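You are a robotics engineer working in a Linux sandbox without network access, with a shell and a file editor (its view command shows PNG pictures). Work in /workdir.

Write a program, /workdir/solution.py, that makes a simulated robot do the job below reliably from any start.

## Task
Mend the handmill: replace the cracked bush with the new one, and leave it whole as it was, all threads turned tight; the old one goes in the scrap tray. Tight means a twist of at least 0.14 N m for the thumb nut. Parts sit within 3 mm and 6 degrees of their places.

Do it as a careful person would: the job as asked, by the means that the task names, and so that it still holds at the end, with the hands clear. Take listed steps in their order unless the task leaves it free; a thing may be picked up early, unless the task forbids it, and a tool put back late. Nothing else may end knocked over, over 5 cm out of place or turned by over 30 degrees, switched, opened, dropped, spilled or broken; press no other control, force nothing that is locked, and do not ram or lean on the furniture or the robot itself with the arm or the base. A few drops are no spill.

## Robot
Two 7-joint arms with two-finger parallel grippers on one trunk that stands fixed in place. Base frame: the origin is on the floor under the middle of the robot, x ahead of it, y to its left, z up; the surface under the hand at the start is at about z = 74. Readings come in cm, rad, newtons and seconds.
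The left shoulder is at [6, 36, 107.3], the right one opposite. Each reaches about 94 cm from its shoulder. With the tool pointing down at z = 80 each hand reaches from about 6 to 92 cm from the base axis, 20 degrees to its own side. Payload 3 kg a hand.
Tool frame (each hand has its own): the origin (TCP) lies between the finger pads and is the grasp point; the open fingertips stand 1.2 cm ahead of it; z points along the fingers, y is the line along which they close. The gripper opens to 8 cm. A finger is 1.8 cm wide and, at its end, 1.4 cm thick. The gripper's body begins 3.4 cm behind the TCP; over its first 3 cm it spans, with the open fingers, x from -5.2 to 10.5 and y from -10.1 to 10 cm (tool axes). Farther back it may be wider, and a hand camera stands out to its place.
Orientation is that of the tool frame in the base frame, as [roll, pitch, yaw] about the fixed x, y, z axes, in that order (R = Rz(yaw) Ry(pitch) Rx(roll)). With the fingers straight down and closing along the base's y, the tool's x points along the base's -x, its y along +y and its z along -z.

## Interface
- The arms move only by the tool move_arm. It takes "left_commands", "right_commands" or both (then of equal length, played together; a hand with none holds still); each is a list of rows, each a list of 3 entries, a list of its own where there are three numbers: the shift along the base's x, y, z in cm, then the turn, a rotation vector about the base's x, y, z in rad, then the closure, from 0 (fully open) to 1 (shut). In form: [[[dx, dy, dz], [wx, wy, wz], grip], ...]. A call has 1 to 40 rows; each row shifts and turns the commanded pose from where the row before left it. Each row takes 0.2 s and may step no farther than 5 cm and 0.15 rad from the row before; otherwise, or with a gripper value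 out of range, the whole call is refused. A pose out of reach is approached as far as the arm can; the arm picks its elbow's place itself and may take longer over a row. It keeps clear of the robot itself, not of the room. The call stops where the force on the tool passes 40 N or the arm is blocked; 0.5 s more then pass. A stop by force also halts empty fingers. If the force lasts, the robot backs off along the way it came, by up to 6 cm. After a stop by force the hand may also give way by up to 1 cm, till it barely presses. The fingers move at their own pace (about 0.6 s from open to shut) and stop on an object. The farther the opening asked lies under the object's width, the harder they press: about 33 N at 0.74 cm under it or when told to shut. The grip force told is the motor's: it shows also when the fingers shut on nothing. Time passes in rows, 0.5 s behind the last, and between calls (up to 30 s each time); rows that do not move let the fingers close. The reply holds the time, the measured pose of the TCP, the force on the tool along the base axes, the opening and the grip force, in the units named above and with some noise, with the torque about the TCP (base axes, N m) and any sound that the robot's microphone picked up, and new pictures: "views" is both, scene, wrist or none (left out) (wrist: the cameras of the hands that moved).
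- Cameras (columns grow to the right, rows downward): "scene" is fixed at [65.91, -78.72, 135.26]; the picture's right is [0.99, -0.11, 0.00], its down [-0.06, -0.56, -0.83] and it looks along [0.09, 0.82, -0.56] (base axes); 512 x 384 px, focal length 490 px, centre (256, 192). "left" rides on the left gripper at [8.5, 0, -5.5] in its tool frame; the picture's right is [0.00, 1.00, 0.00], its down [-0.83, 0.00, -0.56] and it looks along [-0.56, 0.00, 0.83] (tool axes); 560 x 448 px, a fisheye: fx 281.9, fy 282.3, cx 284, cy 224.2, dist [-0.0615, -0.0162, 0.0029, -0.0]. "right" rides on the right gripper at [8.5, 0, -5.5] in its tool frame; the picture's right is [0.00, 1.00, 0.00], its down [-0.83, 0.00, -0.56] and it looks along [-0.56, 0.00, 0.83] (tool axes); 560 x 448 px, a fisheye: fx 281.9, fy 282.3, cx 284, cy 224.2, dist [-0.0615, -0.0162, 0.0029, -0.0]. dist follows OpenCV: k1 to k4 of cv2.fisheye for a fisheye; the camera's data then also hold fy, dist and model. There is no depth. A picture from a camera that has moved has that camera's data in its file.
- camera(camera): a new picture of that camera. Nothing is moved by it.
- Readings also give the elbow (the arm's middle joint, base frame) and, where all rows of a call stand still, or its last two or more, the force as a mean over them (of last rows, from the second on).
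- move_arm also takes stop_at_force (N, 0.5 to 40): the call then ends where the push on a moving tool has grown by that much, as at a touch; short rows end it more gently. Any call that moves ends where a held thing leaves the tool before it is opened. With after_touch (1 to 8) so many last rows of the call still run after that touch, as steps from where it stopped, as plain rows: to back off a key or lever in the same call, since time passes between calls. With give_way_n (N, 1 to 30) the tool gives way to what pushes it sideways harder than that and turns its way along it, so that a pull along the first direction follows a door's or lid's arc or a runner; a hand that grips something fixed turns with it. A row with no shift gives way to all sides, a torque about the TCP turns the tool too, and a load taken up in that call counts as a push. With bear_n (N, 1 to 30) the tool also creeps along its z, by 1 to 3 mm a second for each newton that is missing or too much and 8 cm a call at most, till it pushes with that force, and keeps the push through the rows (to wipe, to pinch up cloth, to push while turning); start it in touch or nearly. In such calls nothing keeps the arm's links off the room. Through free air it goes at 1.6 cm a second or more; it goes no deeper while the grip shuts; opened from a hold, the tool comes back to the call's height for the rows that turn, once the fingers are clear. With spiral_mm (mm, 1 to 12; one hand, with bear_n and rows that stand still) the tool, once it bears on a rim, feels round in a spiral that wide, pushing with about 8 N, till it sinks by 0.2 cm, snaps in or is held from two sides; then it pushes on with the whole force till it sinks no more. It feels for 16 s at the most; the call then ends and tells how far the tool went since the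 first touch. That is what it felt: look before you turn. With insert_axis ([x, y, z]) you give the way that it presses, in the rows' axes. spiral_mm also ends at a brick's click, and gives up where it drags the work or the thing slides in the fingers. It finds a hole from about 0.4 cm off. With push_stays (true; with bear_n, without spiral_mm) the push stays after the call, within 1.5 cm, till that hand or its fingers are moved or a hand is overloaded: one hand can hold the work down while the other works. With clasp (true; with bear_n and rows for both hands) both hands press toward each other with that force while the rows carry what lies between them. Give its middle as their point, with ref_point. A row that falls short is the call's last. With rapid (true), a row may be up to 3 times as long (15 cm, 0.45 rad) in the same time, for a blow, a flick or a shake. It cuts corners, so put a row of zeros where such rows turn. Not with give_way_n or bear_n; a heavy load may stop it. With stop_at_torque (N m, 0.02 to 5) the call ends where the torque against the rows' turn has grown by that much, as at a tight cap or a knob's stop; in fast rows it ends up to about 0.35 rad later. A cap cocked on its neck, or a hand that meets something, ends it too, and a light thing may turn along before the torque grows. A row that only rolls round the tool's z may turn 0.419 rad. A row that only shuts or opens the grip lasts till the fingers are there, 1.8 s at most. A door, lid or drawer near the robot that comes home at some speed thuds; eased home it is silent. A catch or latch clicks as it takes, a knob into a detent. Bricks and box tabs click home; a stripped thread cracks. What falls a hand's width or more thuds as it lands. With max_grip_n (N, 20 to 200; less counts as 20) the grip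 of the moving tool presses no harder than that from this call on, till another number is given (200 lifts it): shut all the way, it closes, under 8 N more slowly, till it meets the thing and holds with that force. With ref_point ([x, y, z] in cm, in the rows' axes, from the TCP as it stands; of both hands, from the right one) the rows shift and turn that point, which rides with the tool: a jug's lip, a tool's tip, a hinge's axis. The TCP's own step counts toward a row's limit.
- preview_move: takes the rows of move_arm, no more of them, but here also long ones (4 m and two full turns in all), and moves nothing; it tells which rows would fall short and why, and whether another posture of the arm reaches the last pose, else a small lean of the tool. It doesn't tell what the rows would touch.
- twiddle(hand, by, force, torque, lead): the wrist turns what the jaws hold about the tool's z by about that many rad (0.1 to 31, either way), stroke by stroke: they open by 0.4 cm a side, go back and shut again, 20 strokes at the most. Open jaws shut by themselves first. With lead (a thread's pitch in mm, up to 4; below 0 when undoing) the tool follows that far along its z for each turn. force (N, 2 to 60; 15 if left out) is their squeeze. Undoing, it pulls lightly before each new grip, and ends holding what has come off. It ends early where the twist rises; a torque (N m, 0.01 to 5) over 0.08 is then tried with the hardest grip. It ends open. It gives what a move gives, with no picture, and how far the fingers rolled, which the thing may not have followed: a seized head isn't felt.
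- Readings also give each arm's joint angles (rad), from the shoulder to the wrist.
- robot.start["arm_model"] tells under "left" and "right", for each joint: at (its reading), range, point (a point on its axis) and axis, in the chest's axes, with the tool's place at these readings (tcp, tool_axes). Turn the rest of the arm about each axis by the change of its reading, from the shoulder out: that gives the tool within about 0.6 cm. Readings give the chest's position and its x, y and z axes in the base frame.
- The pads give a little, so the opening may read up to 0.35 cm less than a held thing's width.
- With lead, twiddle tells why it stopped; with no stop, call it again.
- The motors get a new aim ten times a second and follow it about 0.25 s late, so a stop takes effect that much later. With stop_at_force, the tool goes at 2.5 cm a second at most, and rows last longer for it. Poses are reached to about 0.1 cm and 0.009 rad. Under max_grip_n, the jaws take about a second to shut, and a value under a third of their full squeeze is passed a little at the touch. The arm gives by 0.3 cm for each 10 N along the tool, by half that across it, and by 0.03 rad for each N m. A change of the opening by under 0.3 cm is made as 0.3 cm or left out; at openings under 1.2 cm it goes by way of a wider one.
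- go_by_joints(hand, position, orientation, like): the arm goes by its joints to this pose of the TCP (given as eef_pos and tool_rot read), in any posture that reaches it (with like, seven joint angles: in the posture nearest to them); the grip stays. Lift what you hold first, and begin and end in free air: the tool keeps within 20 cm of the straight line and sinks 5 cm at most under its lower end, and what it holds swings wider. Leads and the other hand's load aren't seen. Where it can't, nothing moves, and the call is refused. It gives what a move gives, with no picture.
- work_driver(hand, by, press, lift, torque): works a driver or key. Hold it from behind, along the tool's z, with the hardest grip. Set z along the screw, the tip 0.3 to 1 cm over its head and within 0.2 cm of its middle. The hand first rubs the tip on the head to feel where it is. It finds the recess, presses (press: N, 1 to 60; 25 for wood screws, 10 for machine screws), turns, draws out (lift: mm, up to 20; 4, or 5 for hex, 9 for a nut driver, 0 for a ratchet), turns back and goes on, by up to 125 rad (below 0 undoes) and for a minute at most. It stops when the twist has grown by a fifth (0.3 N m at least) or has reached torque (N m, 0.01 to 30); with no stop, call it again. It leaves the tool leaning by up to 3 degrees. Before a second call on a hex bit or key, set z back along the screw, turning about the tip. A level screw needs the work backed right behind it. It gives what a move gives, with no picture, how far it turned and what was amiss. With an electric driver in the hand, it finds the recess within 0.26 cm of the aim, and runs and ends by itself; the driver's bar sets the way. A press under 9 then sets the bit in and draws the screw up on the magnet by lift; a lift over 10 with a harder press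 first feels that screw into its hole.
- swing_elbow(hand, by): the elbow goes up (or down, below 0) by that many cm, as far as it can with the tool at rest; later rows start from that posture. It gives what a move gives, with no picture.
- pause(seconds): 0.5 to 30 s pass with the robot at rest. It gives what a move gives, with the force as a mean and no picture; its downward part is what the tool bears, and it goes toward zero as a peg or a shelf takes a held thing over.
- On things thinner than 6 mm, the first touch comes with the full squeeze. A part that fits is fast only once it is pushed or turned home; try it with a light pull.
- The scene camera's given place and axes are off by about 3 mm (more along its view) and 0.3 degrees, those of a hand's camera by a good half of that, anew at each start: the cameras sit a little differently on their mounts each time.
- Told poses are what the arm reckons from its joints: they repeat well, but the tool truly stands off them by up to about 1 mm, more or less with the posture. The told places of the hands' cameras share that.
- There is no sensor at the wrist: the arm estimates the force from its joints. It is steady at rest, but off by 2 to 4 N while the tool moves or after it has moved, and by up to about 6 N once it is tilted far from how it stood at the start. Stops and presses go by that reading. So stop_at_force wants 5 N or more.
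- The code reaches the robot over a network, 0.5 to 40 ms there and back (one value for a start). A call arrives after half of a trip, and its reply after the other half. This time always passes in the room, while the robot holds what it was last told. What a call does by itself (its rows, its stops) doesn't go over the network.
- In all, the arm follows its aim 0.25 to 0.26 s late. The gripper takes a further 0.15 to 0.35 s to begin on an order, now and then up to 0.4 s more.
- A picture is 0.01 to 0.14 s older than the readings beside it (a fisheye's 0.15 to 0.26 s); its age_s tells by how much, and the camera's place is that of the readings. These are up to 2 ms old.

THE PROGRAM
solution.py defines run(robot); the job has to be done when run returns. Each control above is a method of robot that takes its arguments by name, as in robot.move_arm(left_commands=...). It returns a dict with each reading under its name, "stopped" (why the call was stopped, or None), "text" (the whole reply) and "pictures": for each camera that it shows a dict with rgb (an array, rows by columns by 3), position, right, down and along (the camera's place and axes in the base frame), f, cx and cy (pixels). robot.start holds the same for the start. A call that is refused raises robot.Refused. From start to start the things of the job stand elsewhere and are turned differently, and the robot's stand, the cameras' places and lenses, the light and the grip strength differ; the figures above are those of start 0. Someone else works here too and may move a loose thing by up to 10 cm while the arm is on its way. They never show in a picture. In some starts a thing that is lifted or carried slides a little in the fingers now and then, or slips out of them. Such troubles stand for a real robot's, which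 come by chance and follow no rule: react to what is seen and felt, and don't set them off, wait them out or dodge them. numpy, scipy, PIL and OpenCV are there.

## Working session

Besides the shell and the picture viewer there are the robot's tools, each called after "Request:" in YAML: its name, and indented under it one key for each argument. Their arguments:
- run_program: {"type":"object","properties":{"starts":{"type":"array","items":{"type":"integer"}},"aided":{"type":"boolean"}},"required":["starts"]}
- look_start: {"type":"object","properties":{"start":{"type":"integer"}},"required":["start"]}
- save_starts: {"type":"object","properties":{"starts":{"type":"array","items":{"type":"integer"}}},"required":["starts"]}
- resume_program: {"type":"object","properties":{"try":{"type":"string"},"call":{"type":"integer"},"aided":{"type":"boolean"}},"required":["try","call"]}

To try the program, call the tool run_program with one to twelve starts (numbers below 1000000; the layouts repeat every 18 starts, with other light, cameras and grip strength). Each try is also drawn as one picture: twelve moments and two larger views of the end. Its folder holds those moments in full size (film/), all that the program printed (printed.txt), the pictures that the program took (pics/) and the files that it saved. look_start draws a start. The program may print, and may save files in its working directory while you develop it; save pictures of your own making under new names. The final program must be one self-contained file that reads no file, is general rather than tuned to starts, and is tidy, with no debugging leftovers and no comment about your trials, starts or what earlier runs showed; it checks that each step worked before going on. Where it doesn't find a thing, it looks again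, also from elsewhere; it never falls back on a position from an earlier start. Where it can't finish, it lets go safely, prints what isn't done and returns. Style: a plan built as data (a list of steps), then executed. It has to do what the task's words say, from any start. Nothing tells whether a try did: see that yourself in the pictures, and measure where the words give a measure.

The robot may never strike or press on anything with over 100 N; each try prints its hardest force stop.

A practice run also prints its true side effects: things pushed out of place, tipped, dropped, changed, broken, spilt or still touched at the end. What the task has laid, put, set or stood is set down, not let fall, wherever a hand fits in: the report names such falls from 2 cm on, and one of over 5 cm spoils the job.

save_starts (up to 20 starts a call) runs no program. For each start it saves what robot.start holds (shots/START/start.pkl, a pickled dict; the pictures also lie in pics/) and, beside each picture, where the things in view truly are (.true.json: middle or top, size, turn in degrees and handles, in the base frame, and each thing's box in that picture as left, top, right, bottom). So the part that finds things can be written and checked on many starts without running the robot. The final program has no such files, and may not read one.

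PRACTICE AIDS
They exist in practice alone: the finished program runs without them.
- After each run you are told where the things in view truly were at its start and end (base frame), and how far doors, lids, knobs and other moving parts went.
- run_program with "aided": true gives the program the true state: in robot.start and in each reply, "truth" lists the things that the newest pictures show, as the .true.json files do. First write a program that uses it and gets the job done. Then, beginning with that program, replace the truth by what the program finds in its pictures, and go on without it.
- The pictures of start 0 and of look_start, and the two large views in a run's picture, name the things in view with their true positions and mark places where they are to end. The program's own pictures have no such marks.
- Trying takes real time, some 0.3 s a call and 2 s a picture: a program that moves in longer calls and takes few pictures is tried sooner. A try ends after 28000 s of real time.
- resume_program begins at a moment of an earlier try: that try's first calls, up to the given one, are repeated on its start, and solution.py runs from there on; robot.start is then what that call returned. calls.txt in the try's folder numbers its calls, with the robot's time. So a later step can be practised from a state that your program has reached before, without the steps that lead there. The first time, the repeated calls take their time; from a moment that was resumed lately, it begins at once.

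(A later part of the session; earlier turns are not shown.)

Request:
run_program:
  starts: [4]
  aided: true

```text
start 4: the program ran to its end; ended at 23 s after 15 calls; force stops 0; side effects: none; picture: runs/003_start4/film.png
truly, at the start (base frame, cm): bed stone middle [75.2, -1.4, 79.6], turned -123.0 degrees; new bush middle [74.5, -21.4, 75.8], turned -21.0 degrees; runner stone middle [75.2, -1.4, 84.5], turned 27.0 degrees; thumb nut middle [75.2, -1.4, 84.9], turned -123.0 degrees; cracked bush middle [75.2, -1.4, 80.8], turned -123.0 degrees; scrap tray top [72.9, 23.0, 74.4], turned -124.0 degrees; scrap tray middle [72.9, 23.0, 75.1], turned -124.0 degrees
truly, at the end (base frame, cm): bed stone middle [75.2, -1.4, 79.6], turned -123.0 degrees; new bush middle [74.5, -21.4, 75.8], turned -21.0 degrees; runner stone middle [75.2, -1.4, 84.5], turned 27.0 degrees; thumb nut middle [75.2, -1.4, 84.9], turned -123.0 degrees; scrap tray top [72.9, 23.0, 74.4], turned -124.0 degrees; leaflet middle [104.4, -5.7, 87.3], turned -77.0 degrees; scrap tray middle [72.9, 23.0, 75.1], turned -124.0 degrees
rot [-3.135, 0.002, -3.135] F [1.2, 0.0, 2.2] T [-0.05, 0.06, 0.05] gap 7.99 gf 0.1 stop None
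     ["right joints allow a turn about the tool's z of: [1.745, -4.538]"]
 t 11.1 pos [67.2, -1.4, 90.01] rot [3.14, 0.52, 3.136] F [2.5, 1.5, 0.3] T [-0.25, 0.08, -0.13] gap 7.99 gf 0.1 stop None
     ["right joints allow a turn about the tool's z of: [2.094, -5.061]"]
 t 13.0 pos [62.26, -1.35, 83.98] rot [3.14, 0.786, 3.14] F [2.0, -0.3, 1.1] T [-0.13, 0.14, -0.1] gap 7.99 gf 0.0 stop None
     ["right joints allow a turn about the tool's z of: [3.84, -5.934]"]
 t 15.6 pos [62.08, -1.41, 97.99] rot [3.14, 0.002, -3.136] F [1.0, 0.3, 0.0] T [-0.02, 0.02, -0.04] gap 7.99 gf 0.0 stop None
     ["right joints allow a turn about the tool's z of: [1.571, -4.712]"]
 t 17.8 pos [75.26, -1.4, 97.94] rot [3.138, -0.009, -2.096] F [-1.7, 1.2, -0.2] T [-0.13, -0.33, -0.08] gap 7.99 gf 0.1 stop None
     ["right joints allow a turn about the tool's z of: [2.793, -3.316]"]
 t 18.6 pos [75.24, -1.39, 94.0] rot [-3.14, 0.002, -2.094] F [-0.4, 0.0, 1.1] T [-0.08, -0.22, -0.15] gap 7.99 gf 0.1 stop None
     ["right joints allow a turn about the tool's z of: [2.793, -3.316]"]
 t 22.2 pos [75.15, -1.4, 98.11] rot [3.142, -0.002, 2.091] F [-0.4, -2.1, -2.0] T [0.16, -0.14, -0.1] gap 7.99 gf 0.1 stop None
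     ["right joints allow a turn about the tool's z of: [0.698, -5.411]"]
 t 23.1 pos [75.25, -1.4, 94.05] rot [3.142, -0.002, 2.094] F [-0.6, 0.5, 1.3] T [-0.19, -0.28, -0.05] gap 7.99 gf 0.2 stop None
     ["right joints allow a turn about the tool's z of: [0.698, -5.411]"]
[{'name': 'bed stone', 'centre': [75.2, -1.4, 79.6], 'size': [17.8, 17.8, 11.2], 'yaw': -123.0, 'tilt': 0, 'foot_top_z': [74.0, 85.2]}, {'name': 'new bush', 'centre': [74.5, -21.4, 75.8], 'size': [2.5, 2.5, 3.6], 'yaw': -21.0, 'tilt': 0, 'foot_top_z': [74.0, 77.6]}, {'name': 'runner stone', 'centre': [75.2, -1.4, 84.5], 'size': [11.2, 10.9, 10.8], 'yaw': 27.0, 'tilt': 0, 'foot_top_z': [79.0, 89.9], 'handles': [[79.0, 0.5, 87.0]]}, {'name': 'thumb nut', 'centre': [75.2, -1.4, 84.9], 'size': [2.9, 2.9, 2.1], 'yaw': -123.0, 'tilt': 0, 'foot_top_z': [83.9, 86.0]}, {'name': 'scrap tray', 'top': [72.9, 23.0, 74.4], 'size': [11.4, 8.4], 'yaw': -124.0}, {'name': 'leaflet', 'centre': [104.4, -5.7, 87.3], 'size': [42.0, 19.3, 26.5], 'yaw': -77.0, 'tilt': 0, 'foot_top_z': [74.0, 100.5]}, {'name': 'scrap tray', 'centre': [72.9, 23.0, 75.1], 'size': [12.0, 9.0, 2.2], 'yaw': -124.0, 'tilt': 0, 'foot_top_z': [74.0, 76.2]}]
```

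```bash
cd /workdir && ls runs/003_start4 runs/003_start4/*/; cat runs/003_start4/calls.txt; head -c 5000 runs/003_start4/printed.txt
```

```text
runs/003_start4:
calls.txt
film
film.png
pics
printed.txt
solution.py

runs/003_start4/film/:
00_0s.png
01_0s.png
02_5s.png
03_5s.png
04_11s.png
05_11s.png
06_18s.png
07_18s.png
08_23s.png
09_23s.png
10_23s.png
11_23s.png

runs/003_start4/pics/:
000_left.json
000_left.png
000_right.json
000_right.png
000_scene.json
000_scene.png
002_right.json
002_right.png
003_right.json
003_right.png
005_right.json
005_right.png
006_right.json
006_right.png
007_right.json
007_right.png
008_right.json
008_right.png
009_right.json
009_right.png
010_right.json
010_right.png
012_right.json
012_right.png
014_right.json
014_right.png
016_right.json
016_right.png
017_right.json
017_right.png
018_right.json
018_right.png
1 1.6 s move_arm
2 4.4 s move_arm
3 5.1 s move_arm
4 5.8 s move_arm
5 6.6 s move_arm
6 7.9 s move_arm
7 8.8 s move_arm
8 9.8 s move_arm
9 11.1 s move_arm
10 13.0 s move_arm
11 15.6 s move_arm
12 17.8 s move_arm
13 18.6 s move_arm
14 22.2 s move_arm
15 23.1 s move_arm
[{'name': 'bed stone', 'centre': [75.2, -1.4, 79.6], 'size': [17.8, 17.8, 11.2], 'yaw': -123.0, 'tilt': 0, 'foot_top_z': [74.0, 85.2]}, {'name': 'new bush', 'centre': [74.5, -21.4, 75.8], 'size': [2.5, 2.5, 3.6], 'yaw': -21.0, 'tilt': 0, 'foot_top_z': [74.0, 77.6]}, {'name': 'runner stone', 'centre': [75.2, -1.4, 84.5], 'size': [11.2, 10.9, 10.8], 'yaw': 27.0, 'tilt': 0, 'foot_top_z': [79.0, 89.9], 'handles': [[79.0, 0.5, 87.0]]}, {'name': 'thumb nut', 'centre': [75.2, -1.4, 84.9], 'size': [2.9, 2.9, 2.1], 'yaw': -123.0, 'tilt': 0, 'foot_top_z': [83.9, 86.0]}, {'name': 'cracked bush', 'centre': [75.2, -1.4, 80.8], 'size': [2.5, 2.5, 3.6], 'yaw': -123.0, 'tilt': 0, 'foot_top_z':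 [79.0, 82.6]}, {'name': 'scrap tray', 'top': [72.9, 23.0, 74.4], 'size': [11.4, 8.4], 'yaw': -124.0}, {'name': 'scrap tray', 'centre': [72.9, 23.0, 75.1], 'size': [12.0, 9.0, 2.2], 'yaw': -124.0, 'tilt': 0, 'foot_top_z': [74.0, 76.2]}]
 t 4.4 pos [83.05, -4.77, 104.49] rot [-3.138, 0.229, 3.14] F [0.9, -1.2, -0.3] T [0.04, -0.06, 0.01] gap 7.99 gf 0.1 stop None
     ['right hand out of reach, approached as far as the arm can: row 10 (row 10: the arm is stretched; short by 1.7 cm and 0.017 rad)', "right joints allow a turn about the tool's z of: [1.745, -4.014]"]
clock: 4.4
left_eef_pos: [45.03, 35.02, 107.99]
left_tool_rot: [-3.141, -0.002, 3.142]
left_wrist_force: [1.2, 0.0, 0.7]
left_ft_torque: [0.05, 0.12, -0.13]
left_finger_gap: 7.99
left_finger_force: 0.0
left_joint angles: [0.108, -0.492, -0.075, 2.539, -0.04, 1.094, 0.059]
left_elbow: [-1.6, 37.52, 139.02]
right_eef_pos: [83.05, -4.77, 104.49]
right_tool_rot: [-3.138, 0.229, 3.14]
right_wrist_force: [0.9, -1.2, -0.3]
right_ft_torque: [0.04, -0.06, 0.01]
right_finger_gap: 7.99
right_finger_force: 0.1
right_joint angles: [0.379, 1.089, 0.093, 0.485, -0.182, 1.361, 0.435]
right_elbow: [35.29, -23.51, 114.7]
right hand out of reach, approached as far as the arm can: row 10 (row 10: the arm is stretched; short by 1.7 cm and 0.017 rad)
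right joints allow a turn about the tool's z of: [1.745, -4.014]
chest position: [0.01, -0.0, 107.3]
chest axes: [[1.0, 0.0001, 0.0], [-0.0001, 1.0, 0.0], [0.0, 0.0, 1.0]]
 t 5.1 pos [83.06, -4.78, 104.5] rot [-3.138, 0.229, 3.14] F [1.0, -0.9, -0.3] T [0.0, -0.07, 0.0] gap 7.99 gf 0.1 stop None
     ['right hand out of reach, approached as far as the arm can: row 1 (row 1: the arm is stretched; short by 3.8 cm and 0.0 rad)', "right joints allow a turn about the tool's z of: [1.745, -4.014]"]
 t 5.8 pos [83.15, -4.8, 104.31] rot [-3.138, 0.23, 3.14] F [1.2, 0.1, 0.4] T [-0.1, -0.06, 0.02] gap 7.99 gf 0.0 stop None
     ['right hand out of reach, approached as far as the arm can: row 1 (row 1: the arm is stretched; short by 3.7 cm and 0.017 rad)', "right joints allow a turn about the tool's z of: [1.745, -4.014]"]
 t 6.6 pos [83.11, -4.82, 104.17] rot [-3.141, 0.225, 3.14] F [1.1, 0.4, 0.9] T [-0.14, -0.1, 0.03] gap 7.99 gf 0.2 stop None
     ['right hand out of reach, approached as far as the arm can: row 1 (row 1: the arm is stretched; short by 3.5 cm and 0.105 rad)', "right joints allow a turn about the tool's z of: [1.745, -4.014]"]
 t 7.9 pos [75.18, -1.4, 98.01] rot [3.138, 0.002, 3.14] F [2.2, 1.8, 0.7] T [-0.41, -0.06, -0.1] gap 7.99 gf 0.0 stop None
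     ["right joints allow a turn about the tool's z of: [1.571, -4.363]"]
 t 8.8 pos [75.17, -1.43, 93.99] rot [3.138, 0.0, 3.14] F [0.7, 1.0, 1.8] T [-0.15, -0.16, 0.01] gap 7.99 gf 0.0 stop None
     ["right joints allow a turn about the tool's z of: [1.745, -4.363]"]
 t 9.8 pos [72.26, -1.44, 90.01] rot [-3.135, 0.002, -3.135] F [1.2, 0.0, 2.2] T [-0.05, 0.06, 0.05] gap 7.99 gf 0.1 stop None
     ["right joints allow a turn about the tool's z of: [1.745, -4.538]"]
 t 11.1 pos [67.2, -1.4, 90.01] rot [3.14, 0.52, 3.136] F [2.5, 1.5, 0.3] T [-0.25, 0.08, -0.13] gap 7.99 gf 0.1 stop None
     ["right joints allow a turn about the tool's z of: [2.094, -5.061]"]
 t 13.0 pos [62.26, -1.35, 83.98] rot [3.14, 0.786, 3.14] F [2.0, -0.3, 1.1] T [-0.13, 0.14, -0.1] gap 7.99 gf 0.0 stop None
     ["right joints allow a turn about the tool's z of: [3.84, -5.934]"]
 t 15.6 pos [62.08, -1.41, 97.99] rot [3.14, 0.002, -3.136] F [1.0, 0.3, 0.0] T [-0.02, 0.02, -0.04] gap 7.99 gf 0.0 stop None
     ["right joints allow a turn about the tool's z of: [1.571, -4.712]"]
 t 17.8 pos [75.26, -1.4, 97.94] rot [3.138, -0.009, -2.096] F [-1.7, 1.2, -0.2] T [-0.13, -0.33, -0.08] gap 7.99 gf 0.1 stop None
     ["right joints allow a turn about the tool's z of: [2.793, -3.316]"]
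 t 18.6 pos [75.24, -1.39, 94.0] rot [-3.14, 0.002, -2.094] F [-0.4, 0.0, 1.1] T [-0.08, -0.22, -0.15] gap 7.99 gf 0.1 stop None
     ["right joints allow a turn about the tool's z of: [2.793, -3.316]"]
 t 22.2 pos [75.15, -1.4, 98.11] rot [3.142, -0.002, 2.091] F [-0.4, -2.1, -2.0] T [0.16, -0.14, -0.1] gap 7.99 gf 0.1 stop None
     ["right joints allow a turn about the tool's z of: [0.698, -5.411]"]
 t 23.1 pos [75.25, -1.4, 94.05] rot [3.142, -0.
```

View /workdir/runs/003_start4/film.png

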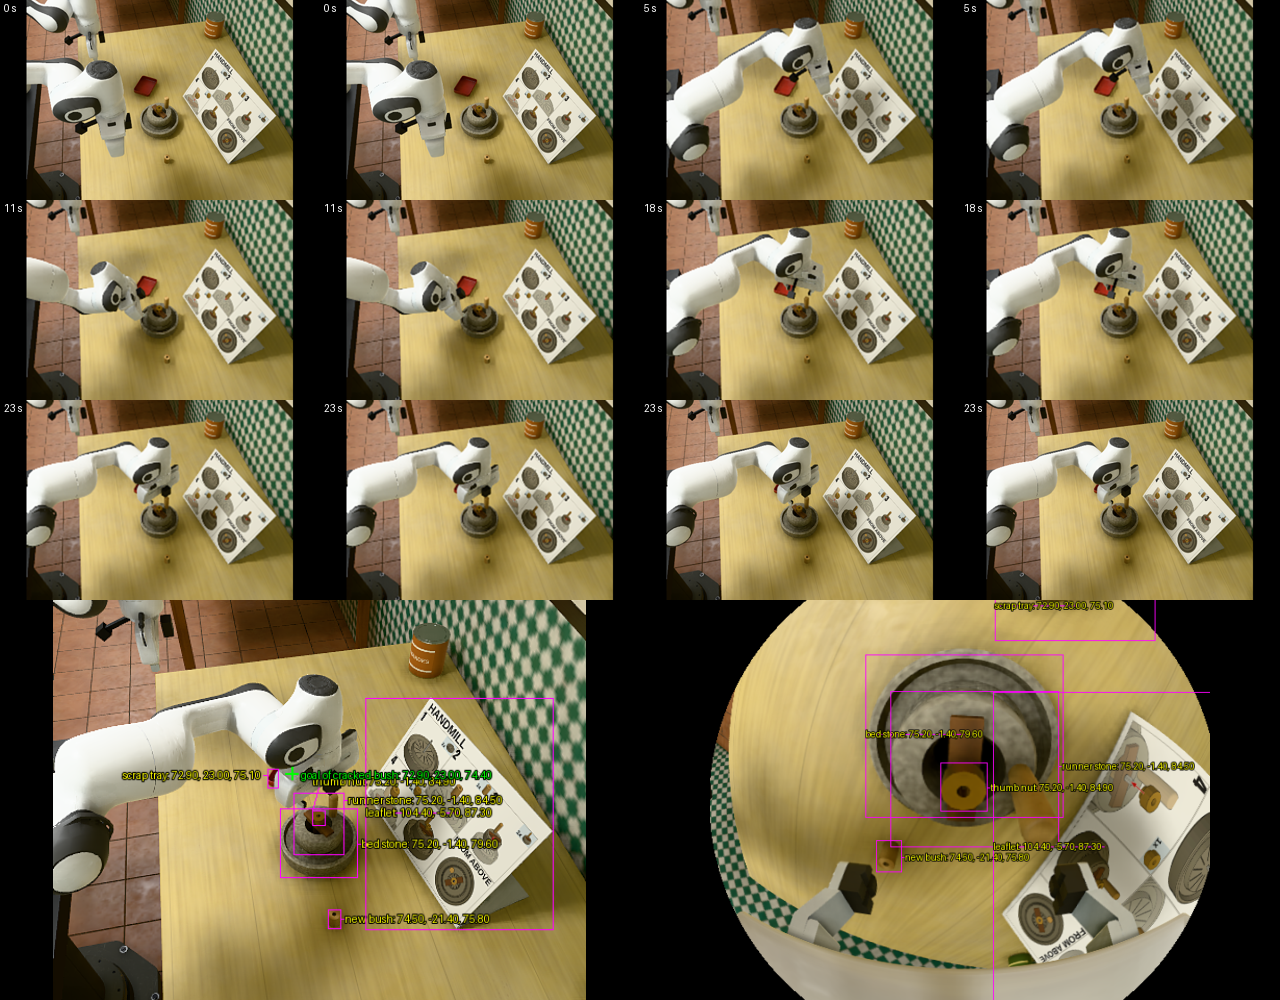

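```bash
cd /workdir && cat > dev/sheet.py <<'EOF'
import sys, cv2, numpy as np
# usage: sheet.py out cols scale crop(x0,y0,x1,y1 or -) files...
out, cols, scale, crop = sys.argv[1], int(sys.argv[2]), float(sys.argv[3]), sys.argv[4]
ims=[]
for f in sys.argv[5:]:
    im=cv2.imread(f)
    if crop!='-':
        x0,y0,x1,y1=map(int,crop.split(','))
        im=im[y0:y1,x0:x1]
    im=cv2.resize(im,None,fx=scale,fy=scale,interpolation=cv2.INTER_CUBIC if scale>1 else cv2.INTER_AREA)
    cv2.putText(im,'/'.join(f.split('/')[-3:]).replace('pics/','')[-30:],(3,14),0,0.45,(255,255,255),1)
    ims.append(im)
h=max(i.shape[0] for i in ims); w=max(i.shape[1] for i in ims)
ims=[cv2.copyMakeBorder(i,0,h-i.shape[0],0,w-i.shape[1],0) for i in ims]
while len(ims)%cols: ims.append(np.zeros_like(ims[0]))
cv2.imwrite(out,np.vstack([np.hstack(ims[i:i+cols]) for i in range(0,len(ims),cols)]))
EOF
P=runs/003_start4/pics; python3 dev/sheet.py tmp/a.png 3 1 - $P/007_right.png $P/008_right.png $P/009_right.png $P/010_right.png $P/012_right.png $P/016_right.png
python3 -c "
import cv2
im=cv2.imread('$P/002_right.png'); im=cv2.rotate(im,cv2.ROTATE_180)
cv2.imwrite('tmp/b.png',cv2.resize(im[0:350,60:500],None,fx=3,fy=3,interpolation=cv2.INTER_CUBIC))"
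```

```text
(no output)
```

View /workdir/tmp/a.png

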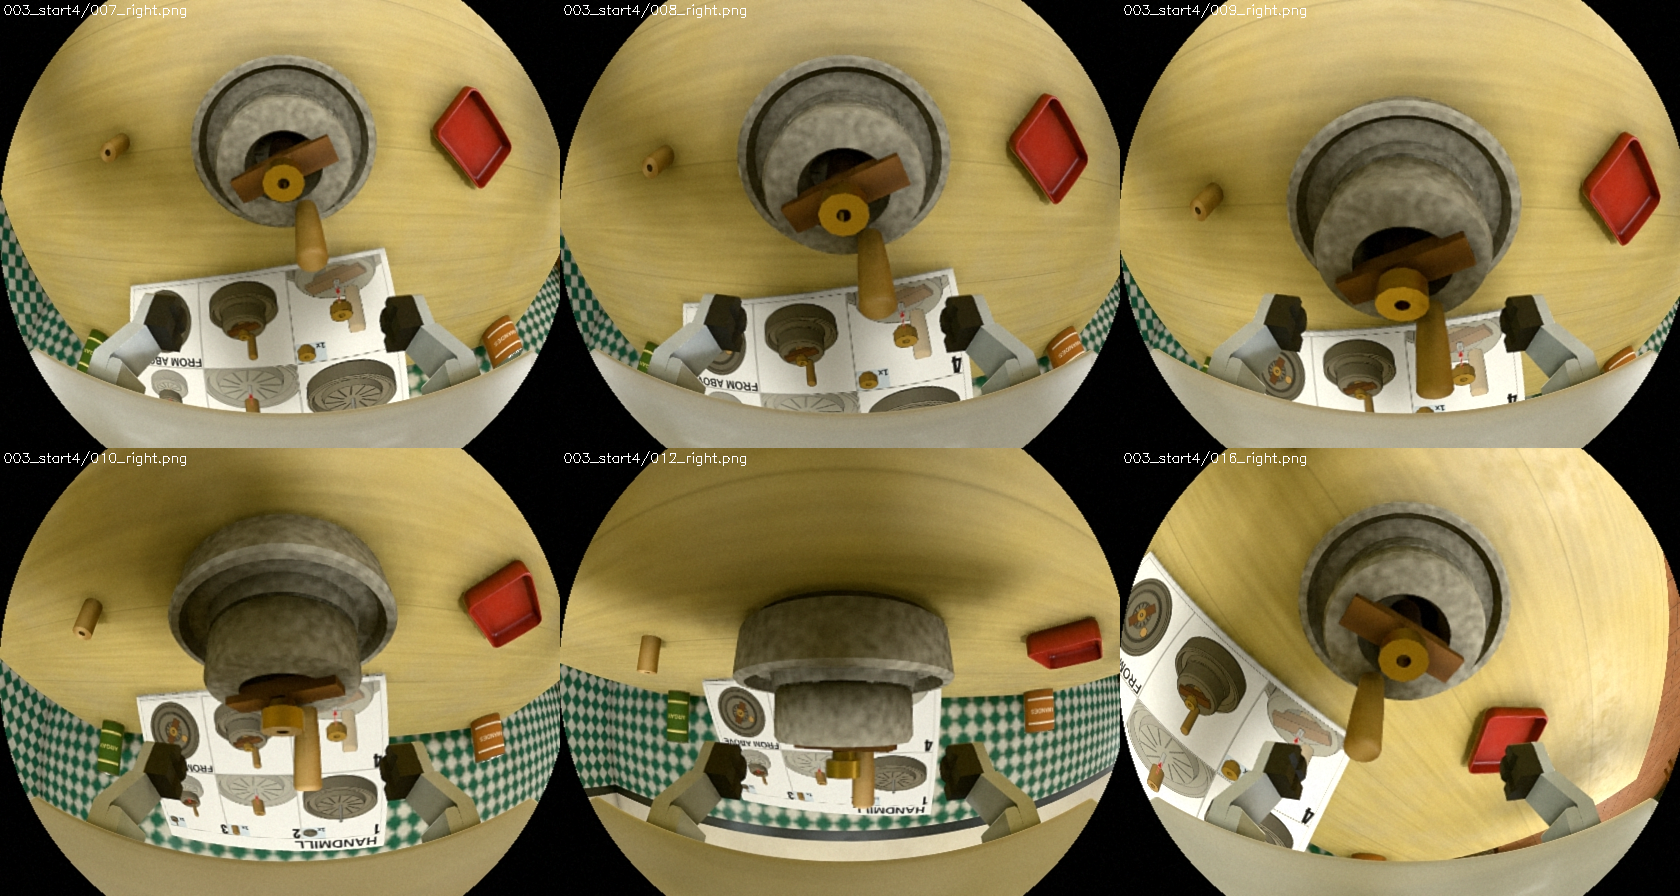

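View /workdir/tmp/b.png

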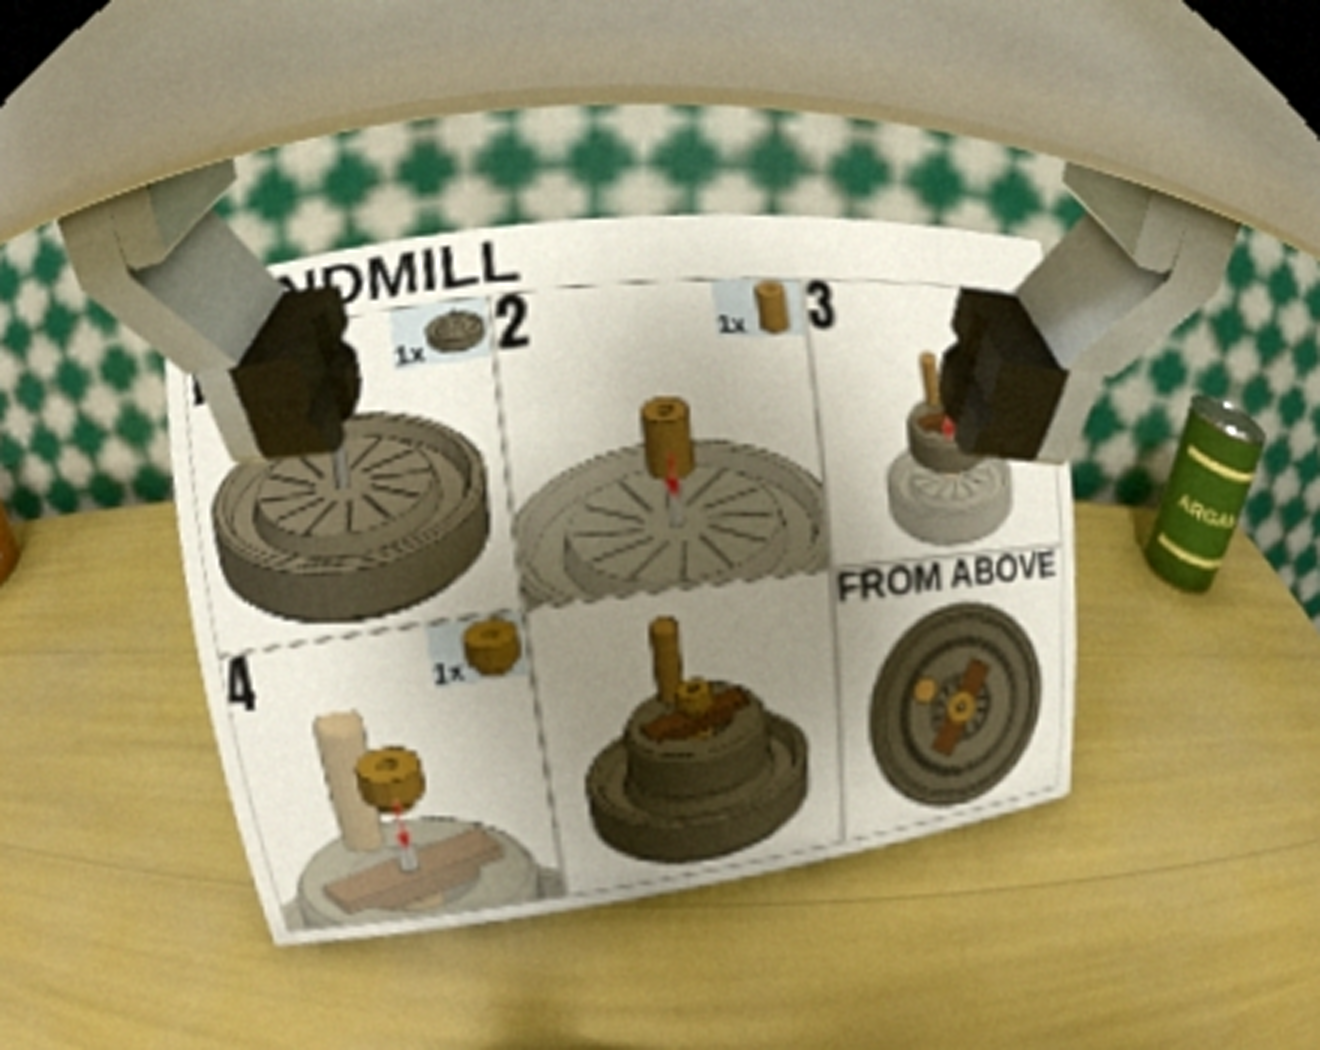

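```bash
cd /workdir && P=runs/003_start4/pics; python3 dev/sheet.py tmp/a.png 2 3 160,90,420,410 $P/008_right.png $P/009_right.png;  python3 dev/sheet.py tmp/b.png 2 3 160,110,420,380 $P/010_right.png $P/012_right.png; python3 dev/sheet.py tmp/c.png 2 2 - runs/003_start4/film/07_18s.png runs/003_start4/film/05_11s.png
```

```text
(no output)
```

View /workdir/tmp/a.png

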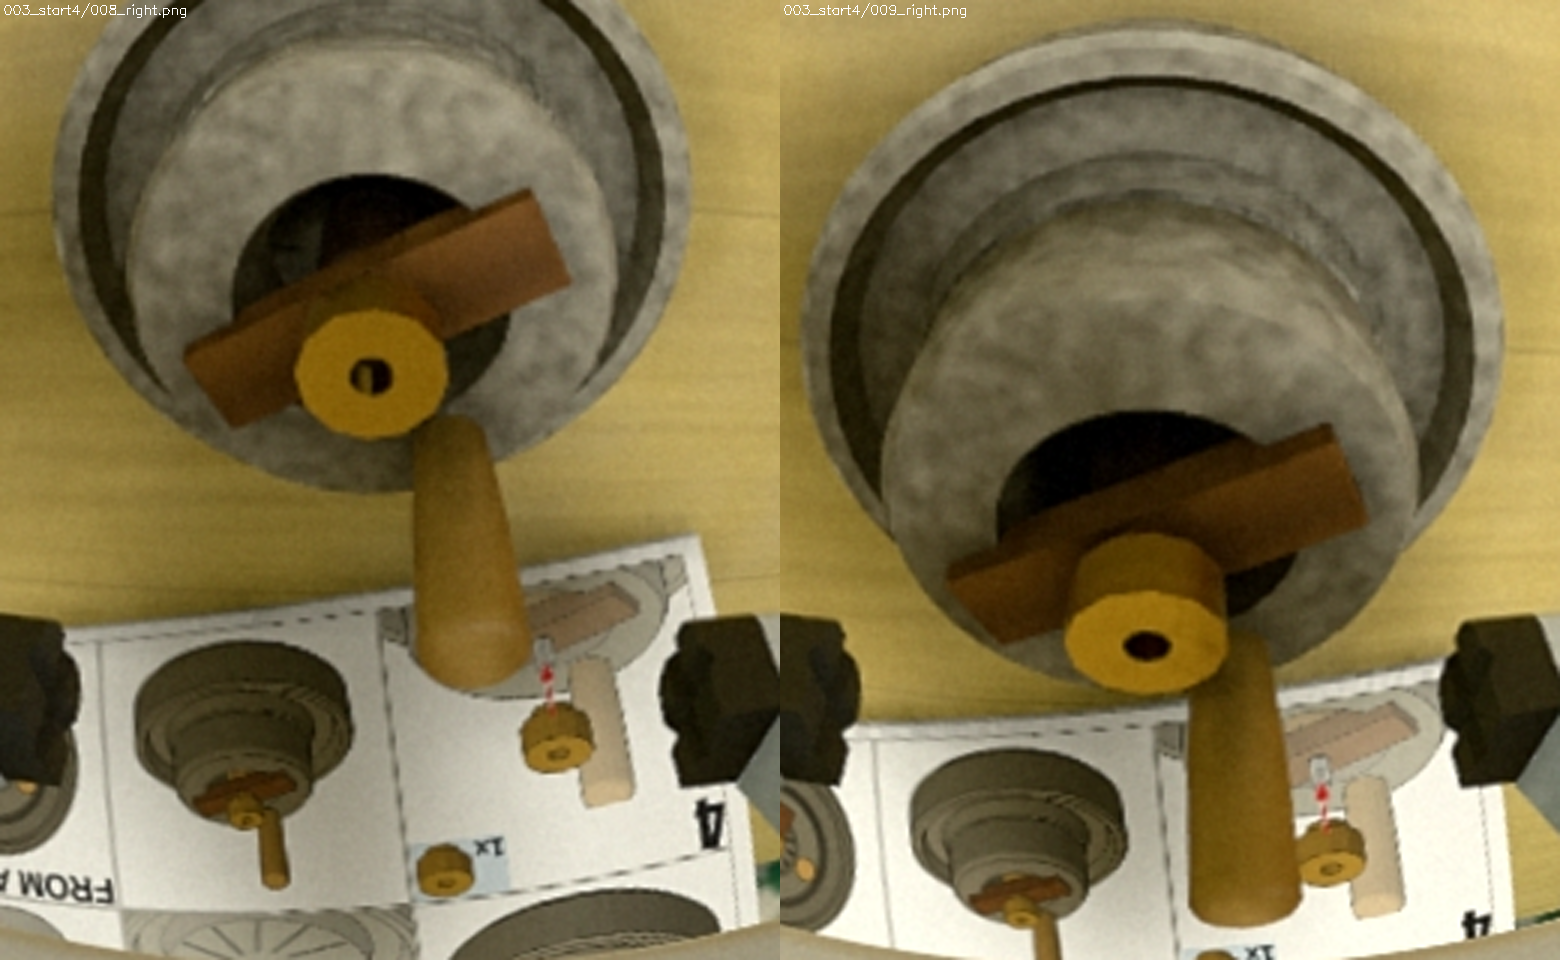

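View /workdir/tmp/b.png

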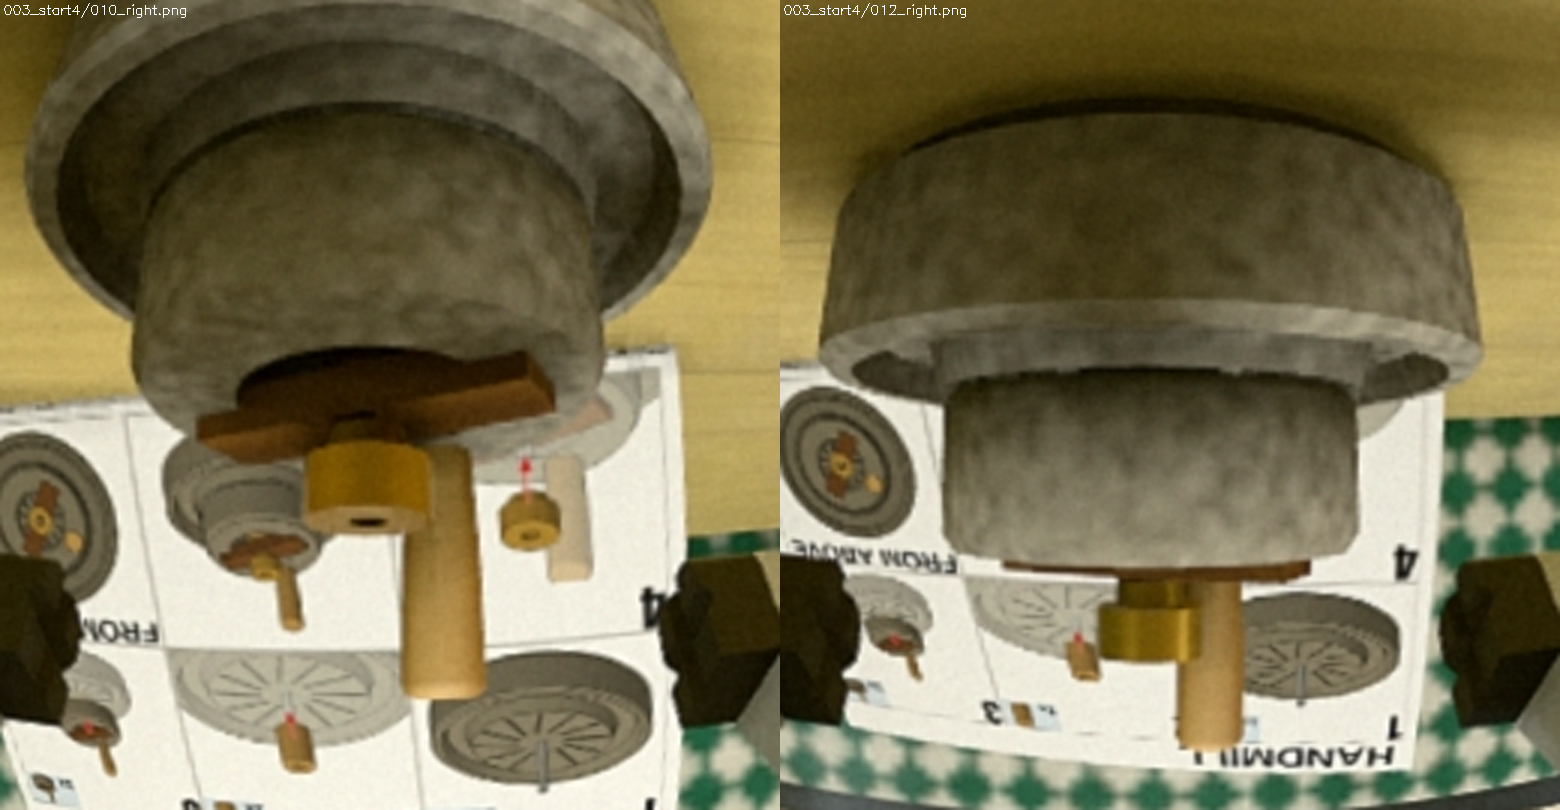

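View /workdir/tmp/c.png

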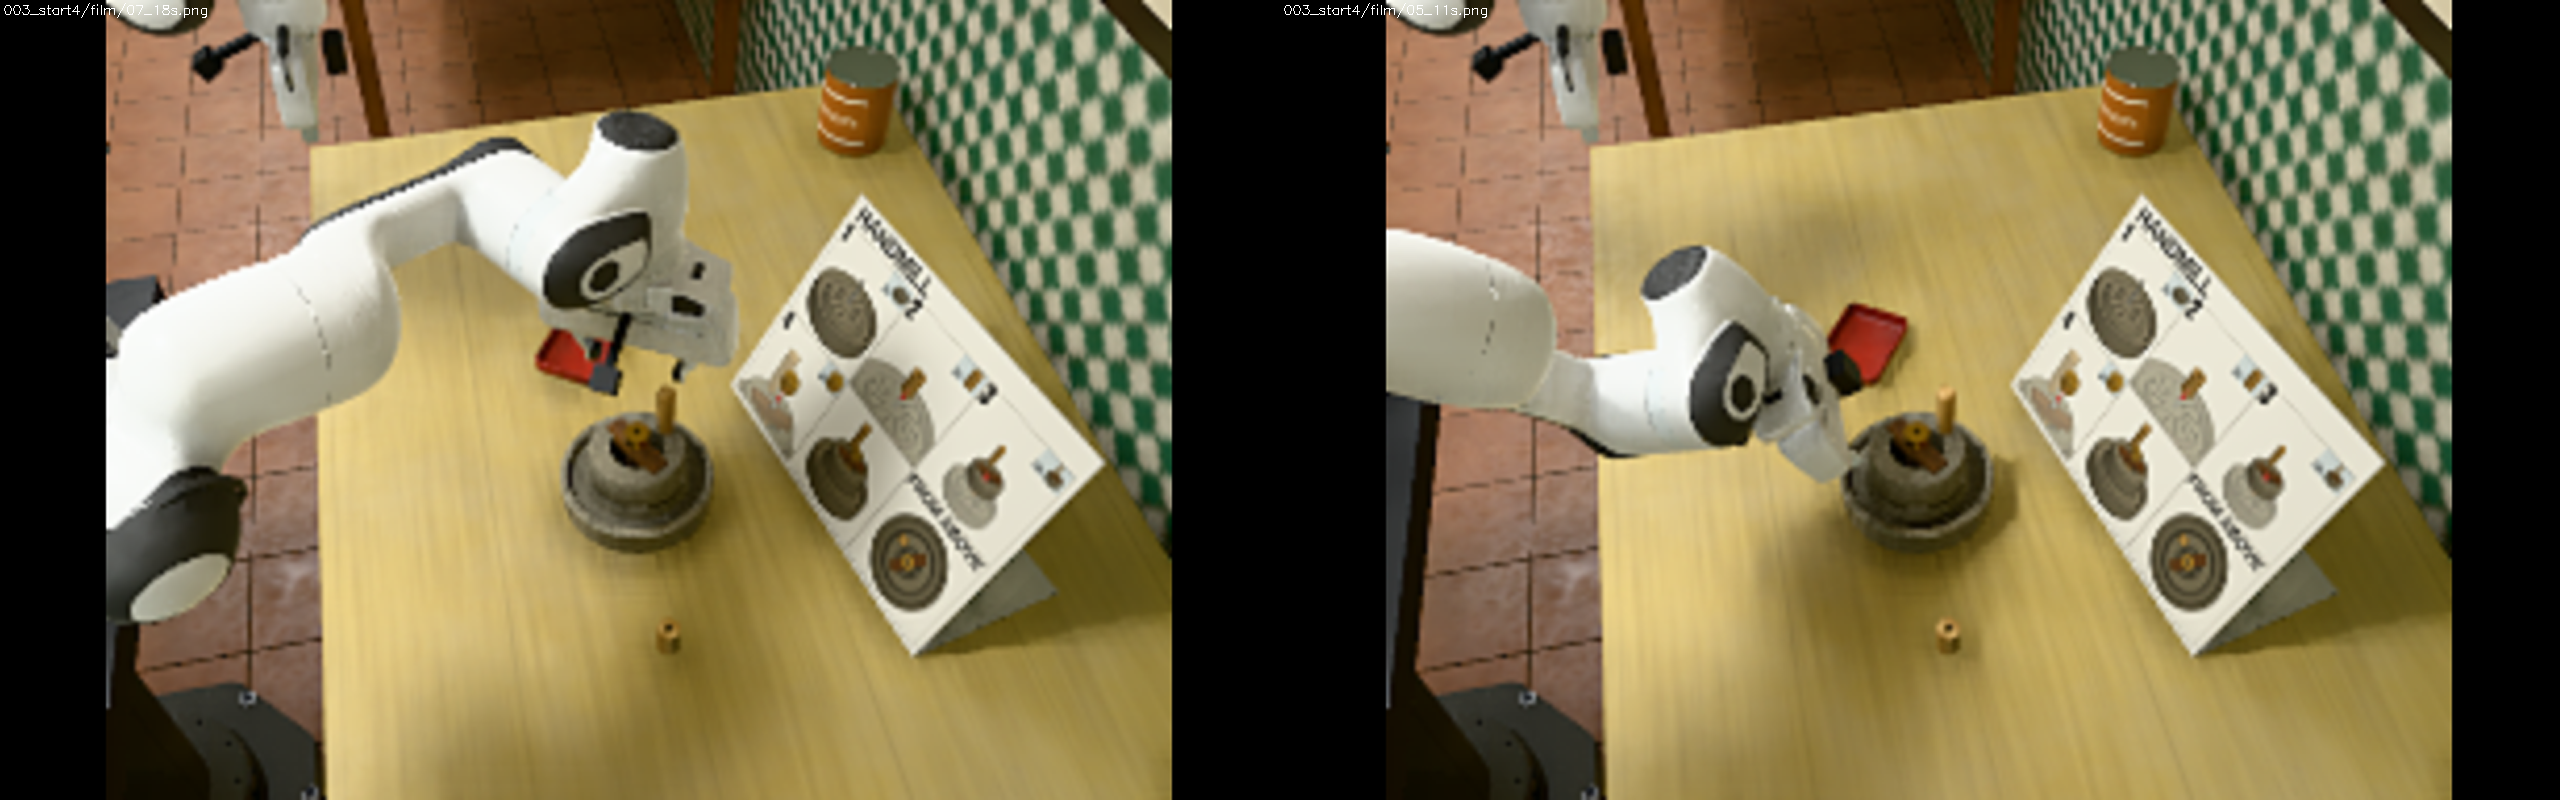

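```bash
cd /workdir && cat > dev/cam.py <<'EOF'
import numpy as np, cv2, json
class Cam:
    def __init__(s, p):
        s.p = p
        s.c = np.array(p['position'], float)
        R = np.array([p['right'], p['down'], p['along']], float)
        u,_,vt = np.linalg.svd(R); s.R = u@vt
        s.fx = p['f']; s.fy = p.get('fy', p['f']); s.cx = p['cx']; s.cy = p['cy']
        s.k = np.array(p['dist']) if p.get('model') == 'fisheye' else None
        s.rgb = p.get('rgb')
    @staticmethod
    def load(path):
        p = json.load(open(path[:-4] + '.json')); p['rgb'] = cv2.imread(path)[:, :, ::-1].copy(); return Cam(p)
    def project(s, P):
        q = (np.asarray(P, float) - s.c) @ s.R.T
        if s.k is None:
            return np.stack([s.fx*q[...,0]/q[...,2]+s.cx, s.fy*q[...,1]/q[...,2]+s.cy], -1)
        r = np.hypot(q[...,0], q[...,1]); t = np.arctan2(r, q[...,2]); t2=t*t
        td = t*(1+t2*(s.k[0]+t2*(s.k[1]+t2*(s.k[2]+t2*s.k[3]))))
        m = td/np.maximum(r,1e-9)
        return np.stack([s.fx*q[...,0]*m+s.cx, s.fy*q[...,1]*m+s.cy], -1)
    def ray(s, uv):
        uv = np.asarray(uv, float)
        x = (uv[...,0]-s.cx)/s.fx; y = (uv[...,1]-s.cy)/s.fy
        if s.k is None: d = np.stack([x,y,np.ones_like(x)],-1)
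        else:
            td = np.hypot(x,y); t = td.copy()
            for _ in range(20):
                t2=t*t; t = td/(1+t2*(s.k[0]+t2*(s.k[1]+t2*(s.k[2]+t2*s.k[3]))))
            m = np.sin(t)/np.maximum(td,1e-9)
            d = np.stack([x*m,y*m,np.cos(t)],-1)
        d = d@s.R
        return d/np.linalg.norm(d,axis=-1,keepdims=True)
    def on_z(s, uv, z):
        d = s.ray(uv); return s.c + d*((z-s.c[2])/d[...,2])[...,None]
    def plane(s, o, ex, ey, half, res):
        n = int(round(half/res)); g = np.arange(-n,n+1)*res
        P = np.array(o,float) + g[None,:,None]*np.array(ex,float) + g[:,None,None]*np.array(ey,float)
        uv = s.project(P).astype(np.float32)
        return cv2.remap(s.rgb, uv[...,0], uv[...,1], cv2.INTER_CUBIC)
def grid(im, half, res, step=1.0):
    im = im.copy(); n=int(round(half/res)); ov=im.copy()
    for k in range(-int(half/step), int(half/step)+1):
        p = int(round(n+k*step/res)); col=(0,255,255) if k else (255,0,0)
        cv2.line(ov,(p,0),(p,2*n),col,1); cv2.line(ov,(0,p),(2*n,p),col,1)
        cv2.putText(im,'%g'%(k*step),(p+2,12),0,0.4,(255,255,255),1); cv2.putText(im,'%g'%(-k*step),(2,p-2),0,0.4,(255,255,255),1)
    return cv2.addWeighted(im,0.7,ov,0.3,0)
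def gam(im,g=0.6): return (255*(im/255.)**g).astype(np.uint8)
def save(path, im): cv2.imwrite(path, np.ascontiguousarray(im[:,:,::-1]))
EOF
cat > tmp/m1.py <<'EOF'
import sys; sys.path.insert(0,'dev')
from cam import *
P='runs/003_start4/pics/'
c=Cam.load(P+'012_right.png'); print(c.c)
a=grid(gam(c.plane([75.2,-1.4,82],[0,1,0],[0,0,-1],10,0.02)),10,0.02)
c=Cam.load(P+'008_right.png')
b=grid(gam(c.plane([75.2,-1.4,83.8],[1,0,0],[0,-1,0],10,0.02)),10,0.02)
save('tmp/a.png',np.hstack([a,b]))
EOF
python3 tmp/m1.py
```

```text
[52.33 -1.39 81.94]
```

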